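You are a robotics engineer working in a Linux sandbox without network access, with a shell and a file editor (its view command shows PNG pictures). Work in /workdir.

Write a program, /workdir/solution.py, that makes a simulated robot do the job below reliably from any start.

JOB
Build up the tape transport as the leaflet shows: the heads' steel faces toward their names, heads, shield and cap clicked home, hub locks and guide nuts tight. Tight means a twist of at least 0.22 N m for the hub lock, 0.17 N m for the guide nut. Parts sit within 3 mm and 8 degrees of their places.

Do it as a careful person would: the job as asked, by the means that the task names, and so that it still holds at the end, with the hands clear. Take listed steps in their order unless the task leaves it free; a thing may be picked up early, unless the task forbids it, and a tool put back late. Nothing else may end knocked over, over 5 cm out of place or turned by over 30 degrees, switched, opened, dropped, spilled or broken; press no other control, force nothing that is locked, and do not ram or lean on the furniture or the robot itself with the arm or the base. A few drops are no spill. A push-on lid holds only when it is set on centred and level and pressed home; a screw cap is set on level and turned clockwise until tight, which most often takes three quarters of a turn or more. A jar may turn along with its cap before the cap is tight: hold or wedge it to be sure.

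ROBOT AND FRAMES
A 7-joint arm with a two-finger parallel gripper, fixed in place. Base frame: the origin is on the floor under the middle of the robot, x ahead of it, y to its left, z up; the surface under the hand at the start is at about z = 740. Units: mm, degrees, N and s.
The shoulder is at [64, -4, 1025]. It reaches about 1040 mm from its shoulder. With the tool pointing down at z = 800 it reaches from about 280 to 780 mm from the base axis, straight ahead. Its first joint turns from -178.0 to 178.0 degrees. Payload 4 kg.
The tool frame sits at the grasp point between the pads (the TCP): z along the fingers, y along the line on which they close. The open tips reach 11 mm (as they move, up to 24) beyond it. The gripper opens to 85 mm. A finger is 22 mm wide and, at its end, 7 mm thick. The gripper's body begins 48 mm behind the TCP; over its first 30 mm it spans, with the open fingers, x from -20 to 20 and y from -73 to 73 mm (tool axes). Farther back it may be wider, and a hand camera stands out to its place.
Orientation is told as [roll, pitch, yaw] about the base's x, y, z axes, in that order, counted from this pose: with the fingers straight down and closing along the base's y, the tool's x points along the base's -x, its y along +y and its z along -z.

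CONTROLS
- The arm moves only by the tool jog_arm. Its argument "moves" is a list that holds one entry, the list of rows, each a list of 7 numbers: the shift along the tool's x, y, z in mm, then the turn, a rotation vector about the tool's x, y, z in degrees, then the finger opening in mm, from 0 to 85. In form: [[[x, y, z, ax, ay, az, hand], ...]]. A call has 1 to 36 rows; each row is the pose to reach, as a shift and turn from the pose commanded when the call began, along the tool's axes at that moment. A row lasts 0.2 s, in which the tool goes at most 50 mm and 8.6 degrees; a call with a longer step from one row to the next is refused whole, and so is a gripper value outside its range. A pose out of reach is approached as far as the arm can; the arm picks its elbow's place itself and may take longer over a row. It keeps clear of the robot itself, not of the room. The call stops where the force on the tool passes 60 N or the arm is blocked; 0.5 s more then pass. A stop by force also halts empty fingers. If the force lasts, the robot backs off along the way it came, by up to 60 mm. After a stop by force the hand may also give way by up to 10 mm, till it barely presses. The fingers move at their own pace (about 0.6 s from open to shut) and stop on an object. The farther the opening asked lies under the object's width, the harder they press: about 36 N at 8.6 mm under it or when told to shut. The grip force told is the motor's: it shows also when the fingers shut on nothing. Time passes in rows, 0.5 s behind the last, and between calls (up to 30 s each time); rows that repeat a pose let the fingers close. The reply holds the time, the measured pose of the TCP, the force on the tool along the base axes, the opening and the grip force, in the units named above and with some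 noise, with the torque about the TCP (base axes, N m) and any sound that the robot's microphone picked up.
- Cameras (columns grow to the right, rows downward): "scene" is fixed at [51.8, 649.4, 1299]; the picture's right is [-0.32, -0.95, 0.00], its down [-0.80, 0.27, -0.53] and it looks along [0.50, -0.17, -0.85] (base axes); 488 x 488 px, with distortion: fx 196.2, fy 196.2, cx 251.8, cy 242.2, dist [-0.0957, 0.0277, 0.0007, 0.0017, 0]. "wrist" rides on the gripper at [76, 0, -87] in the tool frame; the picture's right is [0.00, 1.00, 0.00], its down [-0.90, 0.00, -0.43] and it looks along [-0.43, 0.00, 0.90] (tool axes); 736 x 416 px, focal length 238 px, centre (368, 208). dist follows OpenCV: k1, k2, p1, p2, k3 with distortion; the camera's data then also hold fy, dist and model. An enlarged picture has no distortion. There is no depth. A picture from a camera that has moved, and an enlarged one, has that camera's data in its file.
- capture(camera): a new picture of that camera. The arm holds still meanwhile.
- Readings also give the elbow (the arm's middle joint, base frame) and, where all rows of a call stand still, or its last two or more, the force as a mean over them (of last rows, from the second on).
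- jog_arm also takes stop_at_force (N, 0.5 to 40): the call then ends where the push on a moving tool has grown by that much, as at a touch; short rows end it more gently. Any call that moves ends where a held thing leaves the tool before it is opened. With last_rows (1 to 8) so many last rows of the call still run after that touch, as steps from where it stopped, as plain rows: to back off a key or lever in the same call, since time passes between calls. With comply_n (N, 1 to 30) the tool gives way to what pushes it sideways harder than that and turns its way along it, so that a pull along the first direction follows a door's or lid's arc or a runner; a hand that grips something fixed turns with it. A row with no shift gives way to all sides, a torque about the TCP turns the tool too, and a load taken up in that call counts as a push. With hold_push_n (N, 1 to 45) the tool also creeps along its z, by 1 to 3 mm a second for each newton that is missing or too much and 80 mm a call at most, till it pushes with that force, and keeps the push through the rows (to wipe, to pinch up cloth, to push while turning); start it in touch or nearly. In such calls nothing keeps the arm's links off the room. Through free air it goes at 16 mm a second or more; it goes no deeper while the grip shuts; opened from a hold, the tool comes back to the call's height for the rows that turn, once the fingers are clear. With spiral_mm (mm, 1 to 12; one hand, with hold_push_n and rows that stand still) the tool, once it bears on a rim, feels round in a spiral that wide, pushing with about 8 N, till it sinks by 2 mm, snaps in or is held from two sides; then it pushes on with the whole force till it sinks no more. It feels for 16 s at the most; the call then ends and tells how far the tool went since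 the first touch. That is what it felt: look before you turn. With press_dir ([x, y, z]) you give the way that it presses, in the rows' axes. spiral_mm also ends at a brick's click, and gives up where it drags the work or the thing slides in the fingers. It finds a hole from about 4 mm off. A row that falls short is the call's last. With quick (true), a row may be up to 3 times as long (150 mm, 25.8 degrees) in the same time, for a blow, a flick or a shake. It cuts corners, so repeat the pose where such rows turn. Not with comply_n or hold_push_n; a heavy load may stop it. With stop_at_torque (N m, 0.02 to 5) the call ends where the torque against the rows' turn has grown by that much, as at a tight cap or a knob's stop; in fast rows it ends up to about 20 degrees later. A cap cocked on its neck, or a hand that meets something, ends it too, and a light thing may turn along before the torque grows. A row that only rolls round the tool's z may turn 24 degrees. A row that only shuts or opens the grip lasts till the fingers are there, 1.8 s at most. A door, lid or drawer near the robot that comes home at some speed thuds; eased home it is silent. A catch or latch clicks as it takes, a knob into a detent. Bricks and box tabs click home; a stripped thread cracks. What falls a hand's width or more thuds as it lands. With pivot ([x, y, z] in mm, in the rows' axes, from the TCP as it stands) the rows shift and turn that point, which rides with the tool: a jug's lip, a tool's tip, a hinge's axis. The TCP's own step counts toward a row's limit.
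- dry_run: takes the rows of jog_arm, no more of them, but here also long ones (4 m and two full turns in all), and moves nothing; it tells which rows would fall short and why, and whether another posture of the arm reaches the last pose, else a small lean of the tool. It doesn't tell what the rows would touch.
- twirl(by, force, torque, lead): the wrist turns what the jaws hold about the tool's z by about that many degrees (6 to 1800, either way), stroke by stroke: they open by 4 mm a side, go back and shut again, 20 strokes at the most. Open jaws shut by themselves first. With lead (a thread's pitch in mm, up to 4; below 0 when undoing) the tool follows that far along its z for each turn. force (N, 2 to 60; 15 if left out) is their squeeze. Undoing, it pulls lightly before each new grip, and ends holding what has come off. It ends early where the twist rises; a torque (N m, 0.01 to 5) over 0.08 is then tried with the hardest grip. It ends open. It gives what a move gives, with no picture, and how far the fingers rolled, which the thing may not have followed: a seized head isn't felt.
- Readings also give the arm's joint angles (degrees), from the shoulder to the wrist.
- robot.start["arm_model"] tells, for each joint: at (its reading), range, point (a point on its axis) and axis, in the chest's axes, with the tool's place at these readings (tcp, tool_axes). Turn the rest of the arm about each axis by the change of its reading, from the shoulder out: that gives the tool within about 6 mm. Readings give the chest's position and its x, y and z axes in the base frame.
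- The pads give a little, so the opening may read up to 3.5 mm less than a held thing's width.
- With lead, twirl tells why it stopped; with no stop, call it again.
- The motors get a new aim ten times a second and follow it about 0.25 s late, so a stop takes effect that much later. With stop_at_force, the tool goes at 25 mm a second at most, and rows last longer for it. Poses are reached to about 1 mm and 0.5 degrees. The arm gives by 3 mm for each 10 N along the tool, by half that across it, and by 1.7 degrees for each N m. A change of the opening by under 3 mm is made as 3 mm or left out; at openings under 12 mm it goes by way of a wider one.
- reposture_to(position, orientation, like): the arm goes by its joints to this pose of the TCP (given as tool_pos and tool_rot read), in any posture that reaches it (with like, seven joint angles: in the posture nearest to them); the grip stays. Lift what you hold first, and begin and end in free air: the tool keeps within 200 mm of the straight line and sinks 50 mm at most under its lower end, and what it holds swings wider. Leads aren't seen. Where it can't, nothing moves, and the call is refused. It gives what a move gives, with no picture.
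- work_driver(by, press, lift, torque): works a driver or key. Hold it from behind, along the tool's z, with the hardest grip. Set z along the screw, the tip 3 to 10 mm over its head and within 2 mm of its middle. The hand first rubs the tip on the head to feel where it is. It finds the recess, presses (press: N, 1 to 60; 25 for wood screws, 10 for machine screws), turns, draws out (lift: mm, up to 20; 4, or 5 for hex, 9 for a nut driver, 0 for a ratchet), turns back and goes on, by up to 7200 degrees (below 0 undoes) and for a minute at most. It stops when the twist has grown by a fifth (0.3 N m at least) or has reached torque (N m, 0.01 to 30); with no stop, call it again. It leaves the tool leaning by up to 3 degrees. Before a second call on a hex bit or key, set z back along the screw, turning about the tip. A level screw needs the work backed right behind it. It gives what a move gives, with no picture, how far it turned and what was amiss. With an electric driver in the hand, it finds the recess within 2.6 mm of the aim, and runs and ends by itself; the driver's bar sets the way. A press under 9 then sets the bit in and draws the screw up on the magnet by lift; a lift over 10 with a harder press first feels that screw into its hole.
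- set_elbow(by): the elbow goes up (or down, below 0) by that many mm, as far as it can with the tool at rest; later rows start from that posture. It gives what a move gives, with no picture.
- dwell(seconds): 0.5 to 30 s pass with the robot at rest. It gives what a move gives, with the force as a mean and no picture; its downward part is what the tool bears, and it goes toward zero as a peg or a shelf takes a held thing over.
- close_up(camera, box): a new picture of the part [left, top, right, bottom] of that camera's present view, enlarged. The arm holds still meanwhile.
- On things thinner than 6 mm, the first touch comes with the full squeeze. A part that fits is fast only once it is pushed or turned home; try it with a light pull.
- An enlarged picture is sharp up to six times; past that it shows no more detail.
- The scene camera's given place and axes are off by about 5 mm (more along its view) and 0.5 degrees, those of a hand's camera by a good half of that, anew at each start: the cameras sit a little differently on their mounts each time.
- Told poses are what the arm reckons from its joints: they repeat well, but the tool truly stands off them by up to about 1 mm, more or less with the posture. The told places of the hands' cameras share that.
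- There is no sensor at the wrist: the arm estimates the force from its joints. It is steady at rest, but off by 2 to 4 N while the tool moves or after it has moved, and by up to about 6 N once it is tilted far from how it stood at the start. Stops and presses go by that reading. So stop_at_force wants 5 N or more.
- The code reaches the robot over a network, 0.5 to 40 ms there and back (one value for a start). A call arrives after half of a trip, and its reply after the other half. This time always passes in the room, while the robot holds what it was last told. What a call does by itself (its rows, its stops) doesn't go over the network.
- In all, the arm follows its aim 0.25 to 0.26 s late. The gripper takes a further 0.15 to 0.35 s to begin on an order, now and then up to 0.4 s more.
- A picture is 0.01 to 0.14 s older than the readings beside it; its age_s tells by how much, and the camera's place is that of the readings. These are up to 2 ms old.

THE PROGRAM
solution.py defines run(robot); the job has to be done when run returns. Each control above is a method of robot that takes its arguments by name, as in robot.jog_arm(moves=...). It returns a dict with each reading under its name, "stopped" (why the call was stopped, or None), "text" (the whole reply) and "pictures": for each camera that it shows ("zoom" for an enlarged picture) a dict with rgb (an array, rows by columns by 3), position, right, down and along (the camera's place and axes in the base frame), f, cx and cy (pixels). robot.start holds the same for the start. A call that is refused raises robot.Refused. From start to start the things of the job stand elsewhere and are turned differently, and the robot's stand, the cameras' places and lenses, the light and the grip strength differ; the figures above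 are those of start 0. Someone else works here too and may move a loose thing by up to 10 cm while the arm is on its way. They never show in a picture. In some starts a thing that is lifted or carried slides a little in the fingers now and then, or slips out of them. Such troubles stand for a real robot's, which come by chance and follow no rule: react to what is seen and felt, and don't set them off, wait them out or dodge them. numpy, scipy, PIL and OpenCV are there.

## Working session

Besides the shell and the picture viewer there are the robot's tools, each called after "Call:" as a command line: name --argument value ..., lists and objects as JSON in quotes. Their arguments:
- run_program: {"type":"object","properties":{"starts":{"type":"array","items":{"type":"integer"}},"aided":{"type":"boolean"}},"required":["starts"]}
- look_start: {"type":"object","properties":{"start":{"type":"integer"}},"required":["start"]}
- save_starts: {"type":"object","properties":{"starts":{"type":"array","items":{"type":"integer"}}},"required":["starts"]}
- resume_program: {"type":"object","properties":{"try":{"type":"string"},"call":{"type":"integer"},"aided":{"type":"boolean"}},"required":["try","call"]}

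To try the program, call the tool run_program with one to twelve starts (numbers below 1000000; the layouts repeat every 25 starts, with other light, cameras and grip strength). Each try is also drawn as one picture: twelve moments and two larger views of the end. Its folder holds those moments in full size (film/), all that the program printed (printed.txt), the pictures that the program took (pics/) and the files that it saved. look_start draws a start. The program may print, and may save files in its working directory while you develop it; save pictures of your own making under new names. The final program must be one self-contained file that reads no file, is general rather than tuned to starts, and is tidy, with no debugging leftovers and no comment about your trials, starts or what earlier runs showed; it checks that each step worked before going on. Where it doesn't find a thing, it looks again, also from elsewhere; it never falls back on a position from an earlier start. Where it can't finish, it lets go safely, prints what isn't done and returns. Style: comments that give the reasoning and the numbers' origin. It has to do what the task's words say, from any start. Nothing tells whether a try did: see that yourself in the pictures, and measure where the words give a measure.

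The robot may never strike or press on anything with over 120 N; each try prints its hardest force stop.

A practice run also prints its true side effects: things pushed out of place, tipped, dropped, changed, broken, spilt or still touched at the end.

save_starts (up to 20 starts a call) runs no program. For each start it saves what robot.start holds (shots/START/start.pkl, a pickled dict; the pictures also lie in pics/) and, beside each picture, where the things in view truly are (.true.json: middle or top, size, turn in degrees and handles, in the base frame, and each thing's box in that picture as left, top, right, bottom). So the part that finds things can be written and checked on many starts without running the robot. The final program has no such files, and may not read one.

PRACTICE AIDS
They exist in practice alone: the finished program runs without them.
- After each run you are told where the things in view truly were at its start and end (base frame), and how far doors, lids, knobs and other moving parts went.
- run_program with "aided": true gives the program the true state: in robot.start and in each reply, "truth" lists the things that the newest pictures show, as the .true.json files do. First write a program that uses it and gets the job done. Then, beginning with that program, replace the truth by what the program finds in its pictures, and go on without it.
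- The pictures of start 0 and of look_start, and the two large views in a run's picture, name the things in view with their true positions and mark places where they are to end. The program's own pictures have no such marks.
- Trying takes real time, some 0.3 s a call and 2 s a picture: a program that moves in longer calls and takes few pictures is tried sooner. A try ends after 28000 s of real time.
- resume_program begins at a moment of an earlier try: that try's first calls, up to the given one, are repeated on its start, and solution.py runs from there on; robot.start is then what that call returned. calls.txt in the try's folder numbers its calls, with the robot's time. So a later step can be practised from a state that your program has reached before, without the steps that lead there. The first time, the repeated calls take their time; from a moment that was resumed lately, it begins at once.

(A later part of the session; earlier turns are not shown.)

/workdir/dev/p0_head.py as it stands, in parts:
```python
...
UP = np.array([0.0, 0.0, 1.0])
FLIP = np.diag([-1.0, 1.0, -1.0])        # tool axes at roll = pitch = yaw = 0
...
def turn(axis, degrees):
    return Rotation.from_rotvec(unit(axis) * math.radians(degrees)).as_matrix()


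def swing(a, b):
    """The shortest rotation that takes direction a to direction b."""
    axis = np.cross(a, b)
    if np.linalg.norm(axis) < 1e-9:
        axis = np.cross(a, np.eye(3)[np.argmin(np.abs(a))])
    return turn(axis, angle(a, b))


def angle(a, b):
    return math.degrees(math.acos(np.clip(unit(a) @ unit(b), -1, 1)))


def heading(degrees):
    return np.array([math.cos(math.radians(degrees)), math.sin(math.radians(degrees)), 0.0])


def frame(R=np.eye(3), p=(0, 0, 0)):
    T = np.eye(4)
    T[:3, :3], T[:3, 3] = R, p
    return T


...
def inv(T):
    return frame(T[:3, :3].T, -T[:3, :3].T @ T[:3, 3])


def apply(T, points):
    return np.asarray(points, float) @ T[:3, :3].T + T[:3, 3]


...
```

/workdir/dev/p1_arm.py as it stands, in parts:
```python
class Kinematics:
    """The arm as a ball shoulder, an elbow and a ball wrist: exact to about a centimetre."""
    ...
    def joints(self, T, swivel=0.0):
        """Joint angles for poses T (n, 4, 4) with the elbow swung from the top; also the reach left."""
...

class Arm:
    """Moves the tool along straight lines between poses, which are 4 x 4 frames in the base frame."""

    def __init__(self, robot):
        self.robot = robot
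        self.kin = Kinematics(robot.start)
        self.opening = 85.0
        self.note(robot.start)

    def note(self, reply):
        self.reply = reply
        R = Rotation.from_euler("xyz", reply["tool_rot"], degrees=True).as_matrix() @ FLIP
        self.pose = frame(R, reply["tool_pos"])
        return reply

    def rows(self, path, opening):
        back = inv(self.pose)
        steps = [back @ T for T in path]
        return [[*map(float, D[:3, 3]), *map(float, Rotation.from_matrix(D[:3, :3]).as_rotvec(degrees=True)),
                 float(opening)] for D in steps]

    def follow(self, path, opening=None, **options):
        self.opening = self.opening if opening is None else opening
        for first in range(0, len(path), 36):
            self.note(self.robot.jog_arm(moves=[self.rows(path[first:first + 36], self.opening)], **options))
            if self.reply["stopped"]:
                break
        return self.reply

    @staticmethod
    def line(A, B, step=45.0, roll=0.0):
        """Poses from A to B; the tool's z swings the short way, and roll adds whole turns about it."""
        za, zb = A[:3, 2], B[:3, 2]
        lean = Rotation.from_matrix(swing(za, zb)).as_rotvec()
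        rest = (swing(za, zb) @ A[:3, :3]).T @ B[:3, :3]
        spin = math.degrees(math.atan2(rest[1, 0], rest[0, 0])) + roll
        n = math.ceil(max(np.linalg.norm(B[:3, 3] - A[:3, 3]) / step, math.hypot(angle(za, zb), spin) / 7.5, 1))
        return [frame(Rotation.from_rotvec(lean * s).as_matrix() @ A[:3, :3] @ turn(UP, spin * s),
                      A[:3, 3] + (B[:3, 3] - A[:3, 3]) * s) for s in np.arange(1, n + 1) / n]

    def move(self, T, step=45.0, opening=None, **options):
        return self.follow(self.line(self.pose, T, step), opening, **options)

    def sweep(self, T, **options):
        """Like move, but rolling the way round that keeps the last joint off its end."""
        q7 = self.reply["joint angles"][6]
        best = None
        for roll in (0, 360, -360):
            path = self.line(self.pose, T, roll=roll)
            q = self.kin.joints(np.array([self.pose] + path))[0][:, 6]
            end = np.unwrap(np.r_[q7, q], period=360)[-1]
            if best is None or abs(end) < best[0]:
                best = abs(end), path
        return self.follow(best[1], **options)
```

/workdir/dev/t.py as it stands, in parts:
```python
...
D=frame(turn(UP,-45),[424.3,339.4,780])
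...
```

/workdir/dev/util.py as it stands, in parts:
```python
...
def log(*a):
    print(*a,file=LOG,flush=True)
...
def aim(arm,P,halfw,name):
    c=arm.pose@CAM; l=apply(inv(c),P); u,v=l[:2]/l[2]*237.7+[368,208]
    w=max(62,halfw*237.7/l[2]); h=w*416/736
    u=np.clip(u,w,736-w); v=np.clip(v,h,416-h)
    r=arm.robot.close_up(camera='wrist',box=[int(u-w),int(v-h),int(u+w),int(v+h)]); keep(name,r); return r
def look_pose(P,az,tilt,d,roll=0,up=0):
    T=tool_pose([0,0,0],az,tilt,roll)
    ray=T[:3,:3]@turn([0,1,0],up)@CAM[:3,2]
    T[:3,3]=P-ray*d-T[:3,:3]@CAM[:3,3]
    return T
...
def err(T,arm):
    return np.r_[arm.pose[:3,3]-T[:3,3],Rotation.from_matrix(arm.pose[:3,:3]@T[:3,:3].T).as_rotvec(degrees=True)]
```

```bash
cd /workdir && cat dev/bundle.py dev/deck0.py dev/draw.py dev/m.py; ls runs runs/005_start3 runs/006_start3 runs/008_start17 | head -150; tail -60 solution.py
```

```text
def allpts(S,eye): return S.edges(eye[None])[0][0]
def bundle(make,P,free,poses,groups,mount,reaches,fitmount=True,vs=(0.3,0.001),verbose=False,pprior=3.0):
    """groups: list (per pose) of views; per-view corrections are kept in v.corr"""
    P=dict(P); poses=list(poses); views=[v for g in groups for v in g]
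    for v in views:
        if not hasattr(v,'corr'): v.corr=np.zeros(6)
    nf=len(free); npo=6*len(poses)
    for reach in reaches:
        S=make(P); Sd=[]
        for k in free:
            for e in (1e-3,-1e-3):
                S2=make({**P,k:P[k]+e})
                if len(S2.fixed)==len(S.fixed) and len(S2.walls)==len(S.walls): break
            Sd.append((S2,e))
        N=nf+npo+6+6*len(views); H=np.zeros((N,N)); g=np.zeros(N); iv=0; res=[]
        for ip,grp in enumerate(groups):
            T=poses[ip]
            for v in grp:
                v.pose=v.told@twist(v.corr)@mount
                f=match_edges(S,T,v,reach); o=nf+npo+6+6*iv; iv+=1
                w0=np.r_[[1/vs[0]**2]*3,[1/vs[1]**2]*3]*30
                H[o:o+6,o:o+6]+=np.diag(w0); g[o:o+6]-=w0*v.corr
                if f is None: continue
                pts,n,off,cl,sc,idx=f
                J=np.zeros((len(pts),N)); Jp=pixel_jacobian(v,pts,n,T)
                eye=apply(inv(T),v.pose[:3,3]); p0=allpts(S,eye)[idx]
                for j,(S2,e) in enumerate(Sd): J[:,j]=(Jp[:,:3]*(allpts(S2,eye)[idx]-p0)/e).sum(1)
                J[:,nf+6*ip:nf+6*ip+6]=Jp
                Jc=-pixel_jacobian(v,pts,n,v.pose)
                if fitmount: J[:,nf+npo:nf+npo+6]=Jc
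                J[:,o:o+6]=Jc
                w=edge_weights(off,cl,sc,reach); H+=J.T@(J*w[:,None]); g+=J.T@(w*off)
                res.append(np.median(np.abs(off/sc)[cl>0.4]) if (cl>0.4).any() else 0)
        H+=np.diag(np.r_[[pprior]*nf,np.tile([.3]*3+[60]*3,len(poses)+1+len(views))])
        d=np.linalg.solve(H,g)
        for j,k in enumerate(free): P[k]+=d[j]
        poses=[T@twist(d[nf+6*i:nf+6*i+6]) for i,T in enumerate(poses)]
        mount=mount@twist(d[nf+npo:nf+npo+6])
        for i,v in enumerate(views): v.corr=v.corr+d[nf+npo+6+6*i:][:6]; v.pose=v.told@twist(v.corr)@mount
        if verbose: print(reach,round(np.mean(res),3),mount[:3,3],poses[0][:3,3])
    return P,poses,mount
def vec(T): return np.r_[T[:3,3],Rotation.from_matrix(T[:3,:3]).as_rotvec(degrees=True)]
def deck(p):
    return Shape(rounds=[(s*p['sx'],p['sy'],p['scr'],0,p['sch']) for s in(-1,1)]+[(s*p['sx'],p['sy'],p['sr'],p['sch'],p['sh']) for s in(-1,1)]
      +[(s*p['gx'],p['gy'],p['gcr'],0,p['gch']) for s in(-1,1)]+[(s*p['gx'],p['gy'],p['gr'],p['gch'],p['gh']) for s in(-1,1)]
      +[(p['hx']+s*p['px'],p['py'],p['pr'],0,p['ph']) for s in(-1,1)]+[(p['hx']+s*p['px'],p['py'],p['ppr'],p['ph'],p['pph']) for s in(-1,1)]
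      +[(p['cx'],p['cy'],p['ccr'],0,p['cch']),(p['cx'],p['cy'],p['cr'],p['cch'],p['ch']),(p['rx'],p['ry'],p['rr'],p['lh'],p['rh'])],
      boxes=[(-p['W'],p['W'],-p['H'],p['H'],-p['T'],0),(p['hx']-p['hw'],p['hx']+p['hw'],p['hy']-p['hd'],p['hy']+p['hd'],0,p['hh']),(p['lx0'],p['lx1'],p['ry']-p['ld'],p['ry']+p['ld'],0,p['lh'])],
      rings=[(s*p['sx'],p['sy'],p['pcr'],0) for s in(-1,1)],
      panels=[(p['hx']+k*p['hp']-p['kw'],p['hx']+k*p['hp']+p['kw'],p['ky']-p['kd'],p['ky']+p['kd'],p['hh']) for k in(-1,0,1)]
       +[(p['hx']+k*p['hp']-p['nw'],p['hx']+k*p['hp']+p['nw'],p['ny']-p['nd'],p['ny']+p['nd'],0) for k in(-1,0,1)],pitch=3)
P=dict(sx=100,sy=66,scr=11,sch=3,sr=4,sh=60,gx=149,gy=-50,gcr=8,gch=4,gr=3,gh=48,hx=-10,px=70,py=-30,pr=5,ph=34,ppr=3,pph=44,cx=82,cy=-67,ccr=8,cch=2,cr=4,ch=34,rx=82,ry=-94,rr=3,lh=3,rh=28,
 W=180,H=125,T=32,hw=58,hy=-30,hd=14,hh=8,lx0=29,lx1=91,ld=8,pcr=49,hp=42,kw=6.5,kd=4,ky=-30,nw=19,ny=-62,nd=6)
def draw(view,items,sc=1.0,covers=()):
    im=cv2.resize(view.rgb[:,:,::-1],None,fx=sc,fy=sc,interpolation=cv2.INTER_CUBIC).copy()
    for shape,pose in items:
        f=match_edges(shape,pose,view,0.9,covers)
        if f is None: continue
        px=(view.project(f[0])+0.5)*sc-0.5
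        q=f[3]*np.exp(-(f[2]/np.maximum(0.6*f[4],1))**2)
        for p,c in zip(px,q): cv2.circle(im,(int(p[0]*8),int(p[1]*8)),8,(0,255,0) if c>0.35 else (255,0,255),-1,cv2.LINE_AA,3)
    return im
def sheet(ims,cols,name):
    H=max(i.shape[0] for i in ims);W=max(i.shape[1] for i in ims)
    M=np.zeros((H*((len(ims)+cols-1)//cols),W*cols,3),np.uint8)
    for k,i in enumerate(ims): M[k//cols*H:k//cols*H+i.shape[0],k%cols*W:k%cols*W+i.shape[1]]=i
    cv2.imwrite(name,M)
def loadview(path,mount=np.eye(4)):
    r=pickle.load(open(path,'rb'))
    tool=frame(Rotation.from_euler('xyz',r['tool_rot'],degrees=True).as_matrix()@FLIP,r['tool_pos']) if 'tool_pos' in r else None
    v=View(list(r['pictures'].values())[0],mount,tool); v.reply=r
    return v
import pickle
np.set_printoptions(precision=2,suppress=True,linewidth=200)
import sys,cv2,numpy as np
# usage: m.py out cols scale files...
out,cols,sc=sys.argv[1],int(sys.argv[2]),float(sys.argv[3])
ims=[]
for f in sys.argv[4:]:
    im=cv2.imread(f)
    if im is None: print('missing',f); continue
    im=cv2.resize(im,None,fx=sc,fy=sc,interpolation=cv2.INTER_AREA if sc<1 else cv2.INTER_CUBIC)
    cv2.putText(im,f.split('/')[-1][:-4],(3,14),0,0.5,(0,255,255),1)
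    ims.append(im)
H=max(i.shape[0] for i in ims);W=max(i.shape[1] for i in ims)
rows=(len(ims)+cols-1)//cols
M=np.zeros((H*rows,W*cols,3),np.uint8)
for k,i in enumerate(ims): M[k//cols*H:k//cols*H+i.shape[0],k%cols*W:k%cols*W+i.shape[1]]=i
cv2.imwrite(out,M)
runs:
002_start1
003_start3
004_start3
005_start3
006_start3
007_start13
007_start9
008_start17
009_start17
010_start0
010_start1
010_start10
010_start11
010_start12
010_start14
010_start2
010_start4
010_start5
010_start6
010_start7
010_start8

runs/005_start3:
adap.pkl
adap.png
calls.txt
cap.pkl
cap.png
erase.pkl
erase.png
film
film.png
flange.pkl
flange.png
lock.pkl
lock.png
nut.pkl
nut.png
pics
play.pkl
play.png
printed.txt
rec.pkl
rec.png
reel.pkl
reel.png
roller.pkl
roller.png
shield.pkl
shield.png
sleeve.pkl
sleeve.png
solution.py

runs/006_start3:
calls.txt
closed.png
deck_l.pkl
deck_l.png
deck_mid.pkl
deck_mid.png
deck_r.pkl
deck_r.png
deck_sp.pkl
deck_sp.png
deck_top.pkl
deck_top.png
film
film.png
hand0.pkl
hand0.png
hand1.pkl
hand1.png
hand2.pkl
hand2.png
pics
printed.txt
rack.pkl
rack.png
solution.py

runs/008_start17:
calls.txt
d0.pkl
d0.png
d1.pkl
d1.png
d10.pkl
d10.png
d11.pkl
d11.png
d12.pkl
d12.png
d13.pkl
d13.png
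d14.pkl
d14.png
d15.pkl
d15.png
d16.pkl
d16.png
d17.pkl
d17.png
d18.pkl
d18.png
d19.pkl
d19.png
d2.pkl
d2.png
d20.pkl
d20.png
d21.pkl
d21.png
d22.pkl
d22.png
d23.pkl
d23.png
d24.pkl
d24.png
d25.pkl
d25.png
d26.pkl
d26.png
d27.pkl
d27.png
d28.pkl
d28.png
d29.pkl
d29.png
d3.pkl
d3.png
d30.pkl
d30.png
d4.pkl
d4.png
d5.pkl
d5.png
d6.pkl
d6.png
d7.pkl
d7.png
d8.pkl
d8.png
d9.pkl
d9.png
deck.pkl
film
film.png
log.txt
    inner = (x < MAT[0] / 2) & (y < MAT[1] / 2)
    wings, border = inner & (x > 190), ~inner & (x > 190)
    kernel = (wings / wings.sum() - border / border.sum()).astype(np.float32)
    best = None
    for az in np.arange(-90, 90, 1.5):
        plane = frame(turn(UP, az - 90), (0, 0, 748))
        image, seen = view.plan(plane, xs, ys)
        c = np.log(image.astype(np.float32) + 20)
        tint = np.minimum(c[..., 1] - c[..., 0], c[..., 1] - c[..., 2])
        usual = np.median(tint[seen & (image.max(2) > 60)]) if seen.any() else 0
        score = cv2.filter2D(np.clip(tint - usual, 0, 0.15) * seen / 0.15, -1, kernel, borderType=cv2.BORDER_CONSTANT)
        row, col = np.unravel_index(np.argmax(score), score.shape)
        if best is None or score[row, col] > best[0]:
            best = score[row, col], plane @ shift(xs[col], ys[row])
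    return best[1], best[0]
import pickle
np.set_printoptions(precision=2,suppress=True,linewidth=200)
LOG=open('log.txt','a')
def log(*a):
    print(*a,file=LOG,flush=True)
def keep(name,reply):
    pickle.dump(reply,open(name+'.pkl','wb'))
    for k,p in reply['pictures'].items(): cv2.imwrite(name+'.png',p['rgb'][:,:,::-1])
CAM=frame(np.c_[[0,1,0],[-0.9027,0,-0.4301],[-0.4301,0,0.9027]],[76,0,-87])
def tool_pose(p,az,tilt=0,roll=0):
    # camera on the far side (az), tool leaning outward by tilt
    x=heading(az); R=np.c_[x,np.cross(-UP,x),-UP]
    return frame(turn(np.cross(x,UP),tilt)@R@turn(UP,roll),p)
def aim(arm,P,halfw,name):
    c=arm.pose@CAM; l=apply(inv(c),P); u,v=l[:2]/l[2]*237.7+[368,208]
    w=max(62,halfw*237.7/l[2]); h=w*416/736
    u=np.clip(u,w,736-w); v=np.clip(v,h,416-h)
    r=arm.robot.close_up(camera='wrist',box=[int(u-w),int(v-h),int(u+w),int(v+h)]); keep(name,r); return r
def look_pose(P,az,tilt,d,roll=0,up=0):
    T=tool_pose([0,0,0],az,tilt,roll)
    ray=T[:3,:3]@turn([0,1,0],up)@CAM[:3,2]
    T[:3,3]=P-ray*d-T[:3,:3]@CAM[:3,3]
    return T
def repost(arm,T):
    q=arm.kin.joints(T[None])[0][0]
    rpy=Rotation.from_matrix(T[:3,:3]@FLIP).as_euler('xyz',degrees=True)
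    return arm.note(arm.robot.reposture_to(position=[float(v) for v in T[:3,3]],orientation=[float(v) for v in rpy],like=[float(v) for v in q]))
def err(T,arm):
    return np.r_[arm.pose[:3,3]-T[:3,3],Rotation.from_matrix(arm.pose[:3,:3]@T[:3,:3].T).as_rotvec(degrees=True)]
def run(robot):
    arm=Arm(robot)
    M,_=find_mat(View(robot.start['pictures']['scene']))
    pickle.dump(M,open('mat.pkl','wb'))
    az=math.degrees(math.atan2(M[1,1],M[0,1]))
    arm.move(frame(arm.pose[:3,:3],[*arm.pose[:2,3],1070]))
    k=0
    for x,y in ((-370,-60),(-370,150),(0,150),(0,-60),(390,-60),(390,150)):
        c=apply(M,[x*0.9,-50 if y<0 else 60,420])
        T=tool_pose([0,0,0],az,8 if y<0 else 21)
        T[:3,3]=c-T[:3,:3]@CAM[:3,3]
        r=arm.sweep(T)
        log(k,apart(T,arm.pose),r['joint angles'])
        u=368-(x*0.1)*238/420
        keep(f's{k}',robot.close_up(camera='wrist',box=[int(u-184),36,int(u+184),244])); k+=1
        if x==0 and y>0: keep('wide',robot.capture(camera='wrist'))
```

View /workdir/start0/pics/000_scene.png

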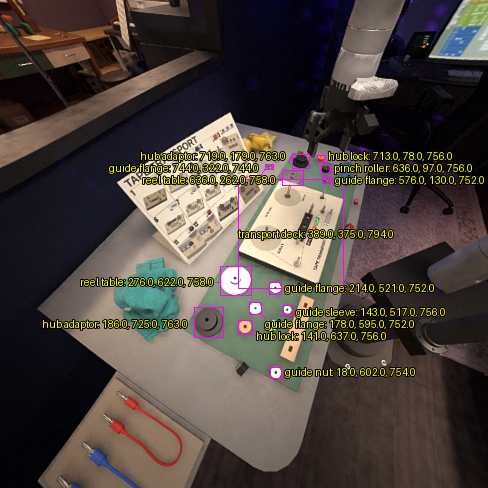

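```bash
cd /workdir && python dev/m.py view/a.png 3 0.7 runs/005_start3/{reel,adap,lock,flange,sleeve,nut,roller,cap,shield,erase,rec,play}.png && python dev/m.py view/b.png 3 0.8 runs/006_start3/{deck_l,deck_mid,deck_r,deck_sp,deck_top,rack}.png; python -c "
import cv2
for f in ['view/a.png','view/b.png','view/leaf.png']: print(cv2.imread(f).shape)"
```

```text
(1164, 1545, 3)
(666, 1767, 3)
(1248, 2208, 3)
```

View /workdir/view/a.png

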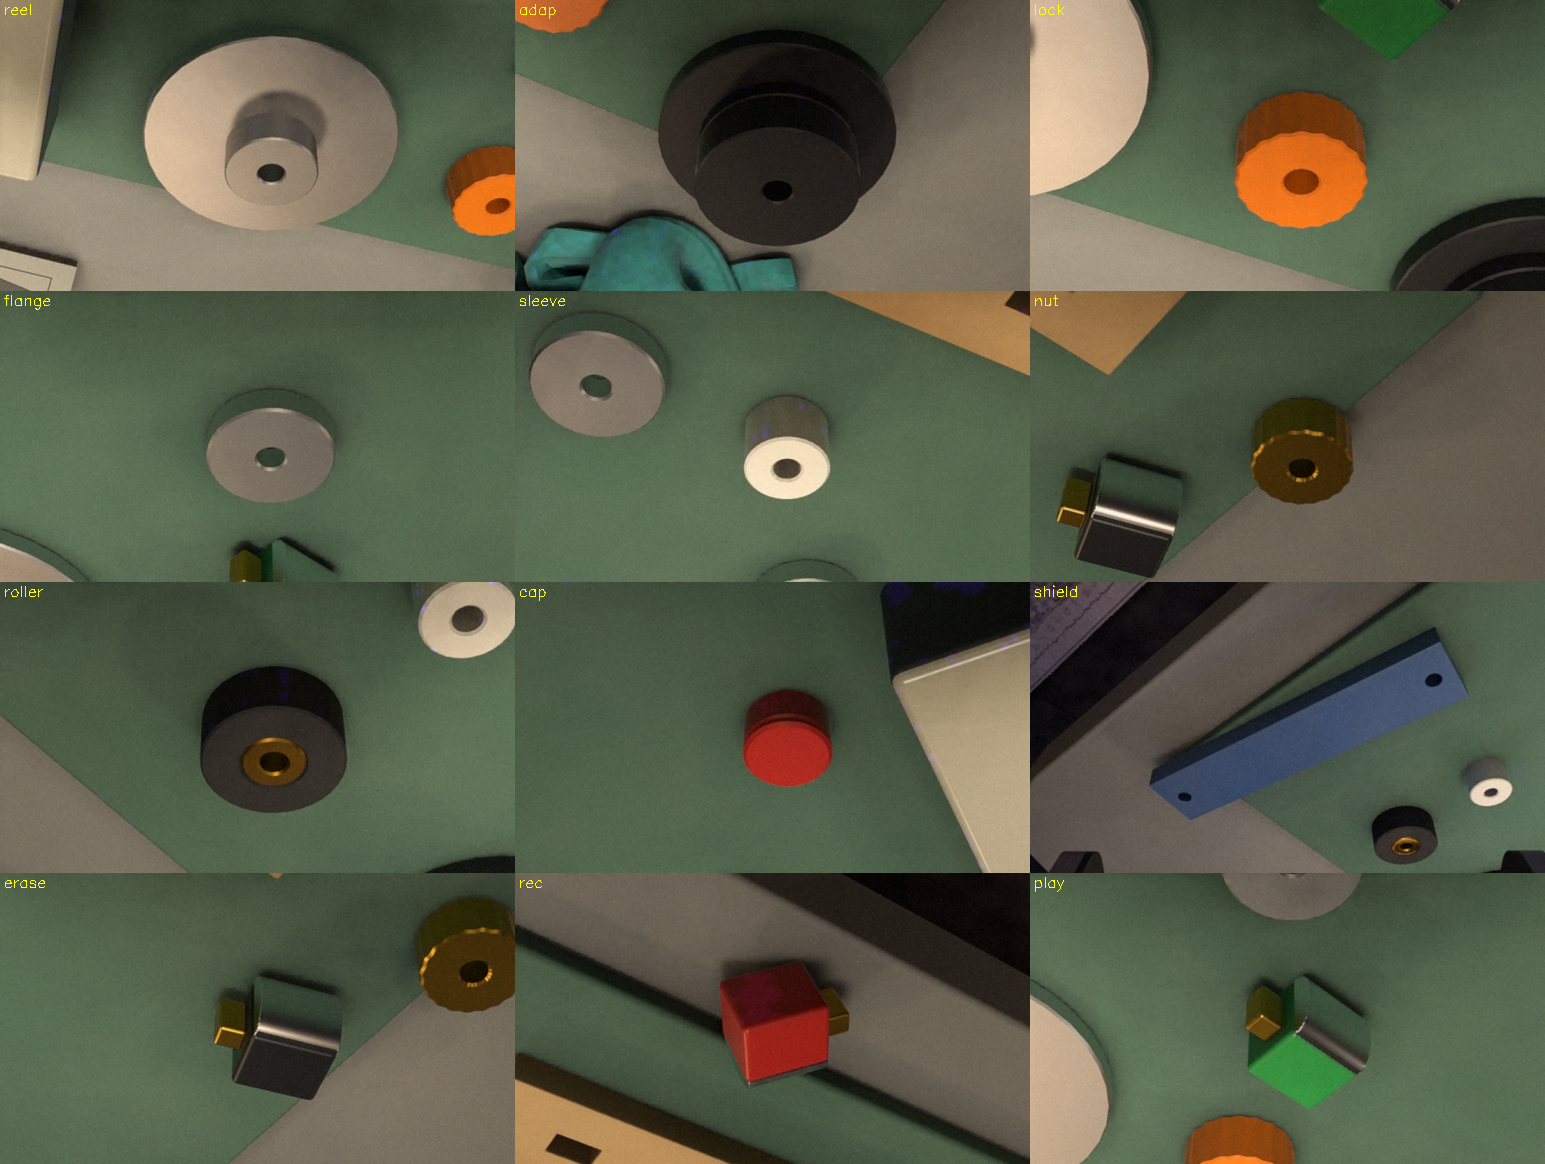

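View /workdir/view/b.png

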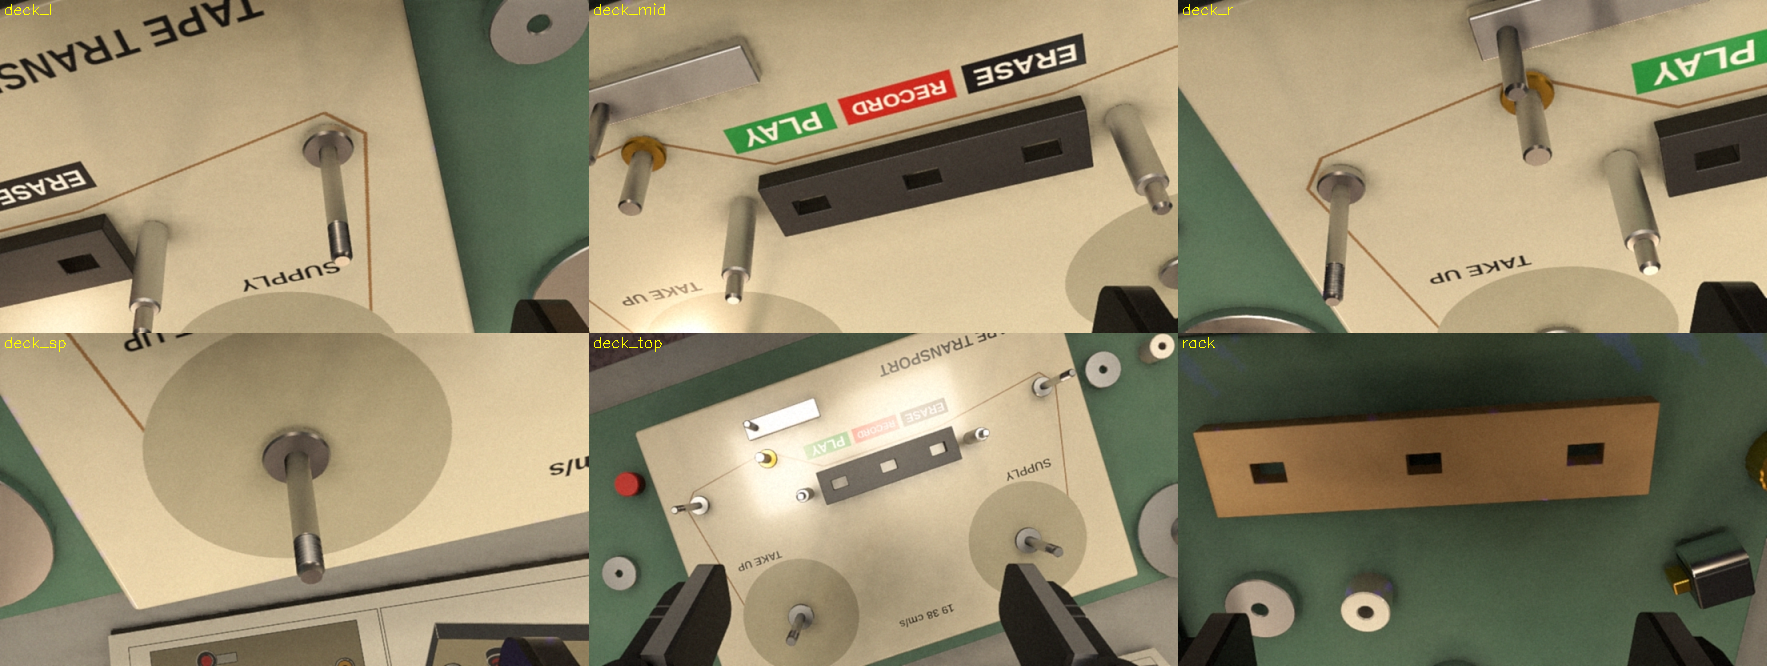

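```bash
cd /workdir && python -c "
import cv2
im=cv2.imread('view/leaf.png'); cv2.imwrite('view/a.png',cv2.resize(im,None,fx=0.6,fy=0.6,interpolation=cv2.INTER_AREA))"; cat shots/3/pics/*scene.true.json | head -c 1500; ls shots/3 shots/3/pics
```

```text
{"time_s": 0.0, "things": [{"name": "transport deck", "centre": [424.0, 410.0, 794.0], "size": [360.0, 250.0, 92.0], "yaw": -45.0, "tilt": 0, "foot_top_z": [748.0, 840.0], "box": [224, 199, 364, 326]}, {"name": "reel table", "centre": [327.0, 670.0, 758.0], "size": [90.0, 90.0, 20.0], "yaw": 44.0, "tilt": 0, "foot_top_z": [748.0, 768.0], "box": [192, 259, 221, 287]}, {"name": "hub adaptor", "centre": [220.0, 802.0, 763.0], "size": [76.0, 76.0, 30.0], "yaw": 73.0, "tilt": 0, "foot_top_z": [748.0, 778.0], "box": [145, 284, 170, 309]}, {"name": "guide flange", "centre": [233.0, 532.0, 752.0], "size": [32.0, 32.0, 8.0], "yaw": -96.0, "tilt": 0, "foot_top_z": [748.0, 756.0], "box": [237, 307, 248, 317]}, {"name": "guide flange", "centre": [213.0, 631.0, 752.0], "size": [32.0, 32.0, 8.0], "yaw": -45.0, "tilt": 0, "foot_top_z": [748.0, 756.0], "box": [204, 305, 215, 317]}, {"name": "guide sleeve", "centre": [197.0, 565.0, 756.0], "size": [21.0, 20.0, 16.0], "yaw": -45.0, "tilt": 0, "foot_top_z": [748.0, 764.0], "box": [226, 318, 233, 325]}, {"name": "reel table", "centre": [672.0, 297.0, 758.0], "size": [90.0, 90.0, 20.0], "yaw": -45.0, "tilt": 0, "foot_top_z": [748.0, 768.0], "box": [321, 188, 347, 211]}, {"name": "hub adaptor", "centre": [743.0, 190.0, 763.0], "size": [76.0, 76.0, 30.0], "yaw": 62.0, "tilt": 0, "foot_top_z": [748.0, 778.0], "box": [354, 178, 375, 198]}, {"name": "guide flange", "centre": [593.0, 218.0, 752.0], "size": [32.0, 32.0, 8.0], "yaw": -166.0, "tilt": 0, "shots/3:
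pics
start.pkl

shots/3/pics:
000_scene.json
000_scene.png
000_scene.true.json
000_wrist.json
000_wrist.png
000_wrist.true.json
```

View /workdir/view/a.png

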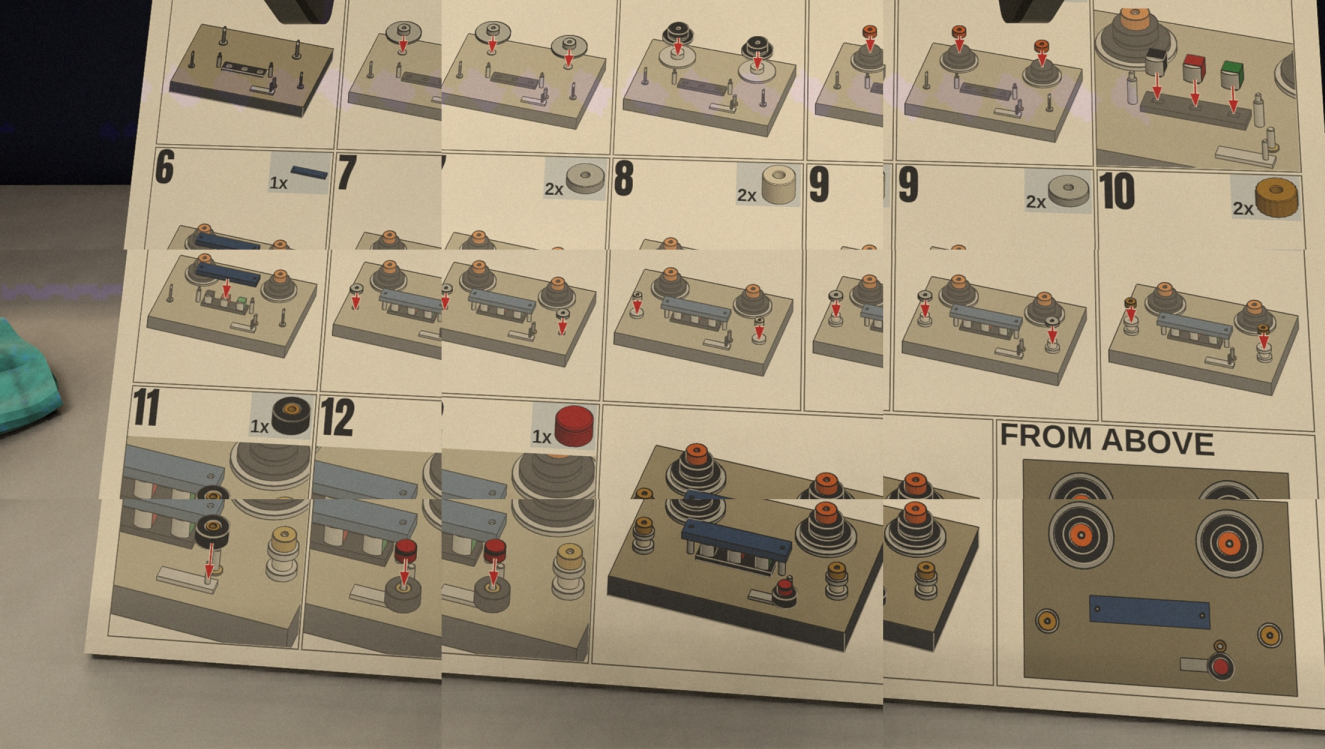

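```bash
cd /workdir && tail -25 runs/005_start3/solution.py; tail -22 runs/006_start3/solution.py;  tail -25 runs/008_start17/solution.py; python -c "
import json
for t in json.load(open('shots/3/pics/000_scene.true.json'))['things']: print(t['name'],t['centre'],t['size'],t['yaw'],t['tilt'])"
```

```text
        else: s.p=p; s.R=R
        return s.last
def save(name,pic): cv2.imwrite(name+'.png',pic['rgb'][:,:,::-1])
def proj(pic,P):
    d=np.array(P,float)-pic['position']; z=d@pic['along']
    return np.array([pic['cx']+pic['f']*(d@pic['right'])/z,pic['cy']+pic['f']*(d@pic['down'])/z]),z
CP=np.array([76,0,-87.]); CA=np.array([-0.4301,0,0.9027]); CD=np.array([-0.9027,0,-0.4301]); CR=np.array([0,1.,0])
def cam(a):
    R=rot_of(a.last['tool_rot']); p=np.array(a.last['tool_pos'])
    return dict(position=p+R@CP,along=R@CA,down=R@CD,right=R@CR,f=237.7,cx=368,cy=208)
def zoom(a,P,half,name):
    (u,v),z=proj(cam(a),P); h=max(35,half*237.7/z); w=h*736/416
    r=a.r.close_up(camera='wrist',box=[int(u-w),int(v-h),int(u+w),int(v+h)]); save(name,r['pictures']['zoom'])
    pickle.dump(r,open(name+'.pkl','wb'))
    for t in r.get('truth',[]): print(name,t)
def run(robot):
    a=Arm(robot)
    T=dict(reel=[327,670,758],adap=[220,802,763],flange=[213,631,752],sleeve=[197,565,756],lock=[261,726,756],nut=[41,643,754],erase=[90,658,758],rec=[107,472,752],play=[227,677,758],
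      shield=[593,40,754],cap=[513,193,754],roller=[665,108,756])
    for n,P in T.items():
        P=np.array(P,float); az=np.degrees(np.arctan2(P[1],P[0]))
        R=rot_of([0,-20,az])
        c=P-R@CA*(230 if n!='shield' else 260)+[0,0,20]
        a.go(c-R@CP,R)
        zoom(a,P,dict(reel=50,adap=45,shield=70).get(n,25),n)
        R=rot_of([0,pitch,yaw]); a.go(P-R@CA*d-R@CP,R); zoom(a,P,half,n)
    look(c,30,25.5,330,140,'deck_top')
    t=time.time(); r=robot.capture(camera='wrist'); print('cap',time.time()-t,[x['name'] for x in r['truth']])
    look(c-30*ey+[0,0,10],30,-15,260,60,'deck_mid')
    look(c-50*ey+100*ex+[0,0,20],30,-15,230,50,'deck_r')
    look(c+70*ey+100*ex+[0,0,30],30,-15,230,50,'deck_sp')
    look(c-50*ey-140*ex+[0,0,20],30,-15,230,50,'deck_l')
    look(np.array([130,570,755.]),45,0,230,65,'rack')
    # hand seen from the scene camera
    P=np.array([380,420,1100.])
    v=P-sc['position']; v/=np.linalg.norm(v)
    a.go([380,420,1050],rot_of([0,0,45]))
    z=np.array([0.75,-0.55,0]); z=z-v*(z@v); z/=np.linalg.norm(z)
    a.go([380,420,1050],rot_of([0,-40,-20]))
    for i,R in enumerate([np.c_[np.cross(v,z),v,z]]):
        print(Rot.from_matrix(R@R0).as_euler('xyz',degrees=True))
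    szoom(a,a.p-a.R[:,2]*80,130,'hand0'); print(a.last['text'])
    a.go([380,420,1050],rot_of([0,0,-20]));a.go([380,420,1050],rot_of([-50,0,-70]))
    szoom(a,a.p-a.R[:,2]*80,130,'hand1'); print(a.last['text'])
    a.go(g=0,hold=4)
    szoom(a,a.p-a.R[:,2]*80,130,'hand2'); print(a.last['text'])
    r=robot.capture(camera='wrist'); save('closed',r['pictures']['wrist'])
    u=np.clip(u,w,736-w); v=np.clip(v,h,416-h)
    r=arm.robot.close_up(camera='wrist',box=[int(u-w),int(v-h),int(u+w),int(v+h)]); keep(name,r); return r
def look_pose(P,az,tilt,d,roll=0,up=0):
    T=tool_pose([0,0,0],az,tilt,roll)
    ray=T[:3,:3]@turn([0,1,0],up)@CAM[:3,2]
    T[:3,3]=P-ray*d-T[:3,:3]@CAM[:3,3]
    return T
def settle(arm,T):
    arm.sweep(T); a=apart(T,arm.pose); arm.move(T); b=apart(T,arm.pose); arm.move(T); log(np.array([a,b,apart(T,arm.pose)]).ravel(),arm.reply['joint angles'])
def run(robot):
    arm=Arm(robot)
    t=robot.start['truth'][0]
    D=frame(turn(UP,t['yaw']),[*t['centre'][:2],778])
    pickle.dump(D,open('deck.pkl','wb'))
    az=math.degrees(math.atan2(D[1,3],D[0,3]))
    arm.move(frame(arm.pose[:3,:3],[*arm.pose[:2,3],1060]))
    k=0
    for roll in (-135,-90,-45,0,45,90,135):
        T=tool_pose(apply(D,[0,-20,130+30*(k%2)]),az,0,roll); settle(arm,T)
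        keep(f'd{k}',robot.capture(camera='wrist')); k+=1
    for x,y in ((-100,65),(100,65),(-150,-40),(150,-40),(-70,-20),(0,-20),(70,-20),(90,-70)):
        for roll,tilt in ((80,-10),(0,-15),(-80,-10)):
            P=apply(D,[x,y,25])
            T=look_pose(P,az-roll,tilt,230); settle(arm,T)
            aim(arm,P,90,f'd{k}'); k+=1
transport deck [424.0, 410.0, 794.0] [360.0, 250.0, 92.0] -45.0 0
reel table [327.0, 670.0, 758.0] [90.0, 90.0, 20.0] 44.0 0
hub adaptor [220.0, 802.0, 763.0] [76.0, 76.0, 30.0] 73.0 0
guide flange [233.0, 532.0, 752.0] [32.0, 32.0, 8.0] -96.0 0
guide flange [213.0, 631.0, 752.0] [32.0, 32.0, 8.0] -45.0 0
guide sleeve [197.0, 565.0, 756.0] [21.0, 20.0, 16.0] -45.0 0
reel table [672.0, 297.0, 758.0] [90.0, 90.0, 20.0] -45.0 0
hub adaptor [743.0, 190.0, 763.0] [76.0, 76.0, 30.0] 62.0 0
guide flange [593.0, 218.0, 752.0] [32.0, 32.0, 8.0] -166.0 0
guide flange [848.0, 228.0, 748.0] [32.0, 32.0, 8.0] 59.0 15
guide sleeve [617.0, 142.0, 756.0] [21.0, 20.0, 16.0] 90.0 0
pinch roller [665.0, 108.0, 756.0] [36.0, 35.0, 16.0] -118.0 0
hub lock [261.0, 726.0, 756.0] [32.0, 30.0, 16.0] 34.0 0
guide nut [41.0, 643.0, 754.0] [25.0, 24.0, 13.0] 28.0 0
hub lock [774.0, 52.0, 748.0] [32.0, 30.0, 16.0] 5.0 0
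guide nut [834.0, 149.0, 746.0] [25.0, 24.0, 13.0] 105.0 0
```

```bash
cd /workdir && python - <<'EOF'
s=open('dev/p1_arm.py').read()
i=s.index('class Arm:')
s=s[:i]+'''class Arm:
    """Moves the tool along straight lines between poses, which are 4 x 4 frames in the base frame.

    Rows count from the pose last commanded (`aim`), which friction in the joints leaves up to
    0.4 mm from the measured one (`pose`).
    """

    def __init__(self, robot):
        self.robot = robot
        self.kin = Kinematics(robot.start)
        self.opening = 85.0
        self.note(robot.start)

    def note(self, reply, aim=None):
        self.reply = reply
        R = Rotation.from_euler("xyz", reply["tool_rot"], degrees=True).as_matrix() @ FLIP
        self.pose = frame(R, reply["tool_pos"])
        self.aim = self.pose if aim is None or reply["stopped"] or "out of reach" in reply["text"] else aim
        return reply

    def rows(self, path, opening):
        back = inv(self.aim)
        steps = [back @ T for T in path]
        return [[*map(float, D[:3, 3]), *map(float, Rotation.from_matrix(D[:3, :3]).as_rotvec(degrees=True)),
                 float(opening)] for D in steps]

    def follow(self, path, opening=None, **options):
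        self.opening = self.opening if opening is None else opening
        for first in range(0, len(path), 36):
            part = path[first:first + 36]
            self.note(self.robot.jog_arm(moves=[self.rows(part, self.opening)], **options), part[-1])
            if self.reply["stopped"]:
                break
        return self.reply

    @staticmethod
    def line(A, B, step=45.0, roll=0.0):
        """Poses from A to B; the tool's z swings the short way, and roll adds whole turns about it."""
        za, zb = A[:3, 2], B[:3, 2]
        lean = Rotation.from_matrix(swing(za, zb)).as_rotvec()
        rest = (swing(za, zb) @ A[:3, :3]).T @ B[:3, :3]
        spin = math.degrees(math.atan2(rest[1, 0], rest[0, 0])) + roll
        n = math.ceil(max(np.linalg.norm(B[:3, 3] - A[:3, 3]) / step, math.hypot(angle(za, zb), spin) / 7.5, 1))
        return [frame(Rotation.from_rotvec(lean * s).as_matrix() @ A[:3, :3] @ turn(UP, spin * s),
                      A[:3, 3] + (B[:3, 3] - A[:3, 3]) * s) for s in np.arange(1, n + 1) / n]

    def move(self, T, step=45.0, opening=None, **options):
        return self.follow(self.line(self.aim, T, step), opening, **options)

    def sweep(self, T, **options):
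        """Like move, but rolling the way round that keeps the last joint off its end."""
        q7 = self.reply["joint angles"][6]
        best = None
        for roll in (0, 360, -360):
            path = self.line(self.aim, T, roll=roll)
            q = self.kin.joints(np.array([self.aim] + path))[0][:, 6]
            end = np.unwrap(np.r_[q7, q], period=360)[-1]
            if best is None or abs(end) < best[0]:
                best = abs(end), path
        return self.follow(best[1], **options)


'''
open('dev/p1_arm.py','w').write(s)
EOF
cat > dev/e1.py <<'EOF'
def run(robot):
    arm=Arm(robot)
    T=dict(nut=[41,643,754],erase=[90,658,758],rec=[107,472,752],rack=[130,570,755],sleeve=[197,565,756],flange=[213,631,752],play=[227,677,758],lock=[261,726,756],adap=[220,802,763],reel=[672,297,758],
      roller=[665,108,756],shield=[593,40,754],cap=[513,193,754],pin=[410,290,800])
    T['pin']=apply(frame(turn(UP,-45),[424,410,788]),[82,-85,15])
    arm.move(frame(arm.pose[:3,:3],[*arm.pose[:2,3],1060]))
    for n,P in T.items():
        P=np.array(P,float); az=np.degrees(np.arctan2(P[1],P[0])); k=0
        for roll,tilt in ((-110,-15),(-55,-15),(0,10),(0,30),(55,-15),(110,-15)):
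            d=dict(rack=260,shield=260,adap=230,reel=230,pin=230).get(n,190)
            for extra in range(0,50,5):
                G=look_pose(P,az-roll,tilt,d)
                G=frame(p=P)@frame(turn(np.cross(heading(az),UP),extra))@frame(p=-P)@G
                q,sp=arm.kin.joints(G[None])
                if sp[0]>20 and abs(q[0,5])<112: break
            else: continue
            if G[2,3]<800: continue
            if k==0: arm.move(frame(arm.aim[:3,:3],[*arm.aim[:2,3],950])); arm.sweep(frame(G[:3,:3],[*G[:2,3],950]))
            r=arm.sweep(G); log(n,k,extra,err(G,arm),r['stopped'])
            aim(arm,P,dict(rack=120,shield=120,adap=90,reel=100,pin=70).get(n,50),f'{n}{k}'); k+=1
EOF
cat dev/p0_head.py dev/p1_arm.py dev/util.py dev/e1.py > solution.py
```

```text
(no output)
```

Call:
run_program --starts '[3]'

```text
start 3: the program ran to its end; ended at 274 s after 197 calls; force stops 0; side effects: none; picture: runs/011_start3/film.png
truly, at the start (base frame, mm): transport deck middle [424.0, 410.0, 794.0], turned -45.0 degrees; reel table middle [327.0, 670.0, 758.0], turned 44.0 degrees; hub adaptor middle [220.0, 802.0, 763.0], turned 73.0 degrees; guide flange middle [233.0, 532.0, 752.0], turned -96.0 degrees; guide flange middle [213.0, 631.0, 752.0], turned -45.0 degrees; guide sleeve middle [197.0, 565.0, 756.0], turned -45.0 degrees; reel table middle [672.0, 297.0, 758.0], turned -45.0 degrees; hub adaptor middle [743.0, 190.0, 763.0], turned 62.0 degrees; guide flange middle [593.0, 218.0, 752.0], turned -166.0 degrees; guide flange middle [848.0, 228.0, 748.0], turned 59.0 degrees; guide sleeve middle [617.0, 142.0, 756.0], turned 90.0 degrees; pinch roller middle [665.0, 108.0, 756.0], turned -118.0 degrees; hub lock middle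 [261.0, 726.0, 756.0], turned 34.0 degrees; guide nut middle [41.0, 643.0, 754.0], turned 28.0 degrees; hub lock middle [774.0, 52.0, 748.0], turned 5.0 degrees; guide nut middle [834.0, 149.0, 746.0], turned 105.0 degrees
truly, at the end (base frame, mm): transport deck middle [424.0, 410.0, 794.0], turned -45.0 degrees; reel table middle [327.0, 670.0, 758.0], turned 44.0 degrees; hub adaptor middle [220.0, 802.0, 763.0], turned 73.0 degrees; guide flange middle [233.0, 532.0, 752.0], turned -96.0 degrees; guide flange middle [213.0, 631.0, 752.0], turned -45.0 degrees; guide sleeve middle [197.0, 565.0, 756.0], turned -45.0 degrees; reel table middle [672.0, 297.0, 758.0], turned -45.0 degrees; hub adaptor middle [743.0, 190.0, 763.0], turned 62.0 degrees; guide flange middle [593.0, 218.0, 752.0], turned -166.0 degrees; guide flange middle [848.0, 228.0, 748.0], turned 59.0 degrees; pinch roller middle [665.0, 108.0, 756.0], turned -118.0 degrees; hub lock middle [261.0, 726.0, 756.0], turned 34.0 degrees; guide nut middle [41.0, 643.0, 754.0], turned 28.0 degrees; hub lock middle [774.0, 52.0, 748.0], turned 5.0 degrees; guide nut middle [834.0, 149.0, 746.0], turned 105.0 degrees; black erase head middle [90.0, 658.0, 758.0], turned 30.0 degrees
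```

```bash
cd /workdir && cat runs/011_start3/log.txt | head -20; python dev/m.py view/a.png 6 0.4 runs/011_start3/{erase,play,rec,cap,pin,adap}[0-5].png
```

```text
nut 0 0 [-0.01 -0.29 -0.15 -0.06 -0.12 -0.08] None
nut 1 5 [-0.15 -0.28  0.18  0.13  0.14  0.13] None
nut 2 0 [ 0.08 -0.27  0.38  0.09 -0.1  -0.07] None
nut 3 0 [-0.33  0.23  0.45  0.01  0.17  0.15] None
nut 4 0 [-0.4  -0.85  0.25  0.13 -0.04 -0.18] None
nut 5 0 [ 0.2  -0.21 -0.25 -0.04 -0.09 -0.05] None
erase 0 0 [-0.42 -0.1   0.15  0.12 -0.08 -0.19] None
erase 1 5 [-0.64 -0.23  0.18 -0.06  0.06  0.15] None
erase 2 0 [ 0.23 -0.44  0.48  0.11  0.08  0.01] None
erase 3 0 [-0.34 -0.64  0.45  0.01  0.09 -0.06] None
erase 4 5 [ 0.19 -0.25  0.08 -0.08 -0.04  0.13] None
erase 5 0 [ 0.46 -0.63  0.05 -0.08  0.27 -0.06] None
rec 0 0 [-0.22 -0.65 -0.55 -0.29 -0.04 -0.  ] None
rec 1 0 [ 0.11  0.31  0.45 -0.08 -0.21  0.1 ] None
rec 2 0 [ 0.9  -0.48  1.08  0.24  0.15  0.01] None
rec 3 0 [ 0.25 -0.22  0.45  0.29 -0.07  0.17] None
rec 4 0 [-0.36 -0.26 -0.05  0.13 -0.06 -0.15] None
rec 5 0 [-0.24 -0.27  0.55 -0.08  0.05 -0.  ] None
rack 0 0 [ 0.07 -0.13  0.1  -0.01  0.1  -0.05] None
rack 1 0 [-0.42 -0.8  -0.2  -0.01 -0.14 -0.13] None
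```

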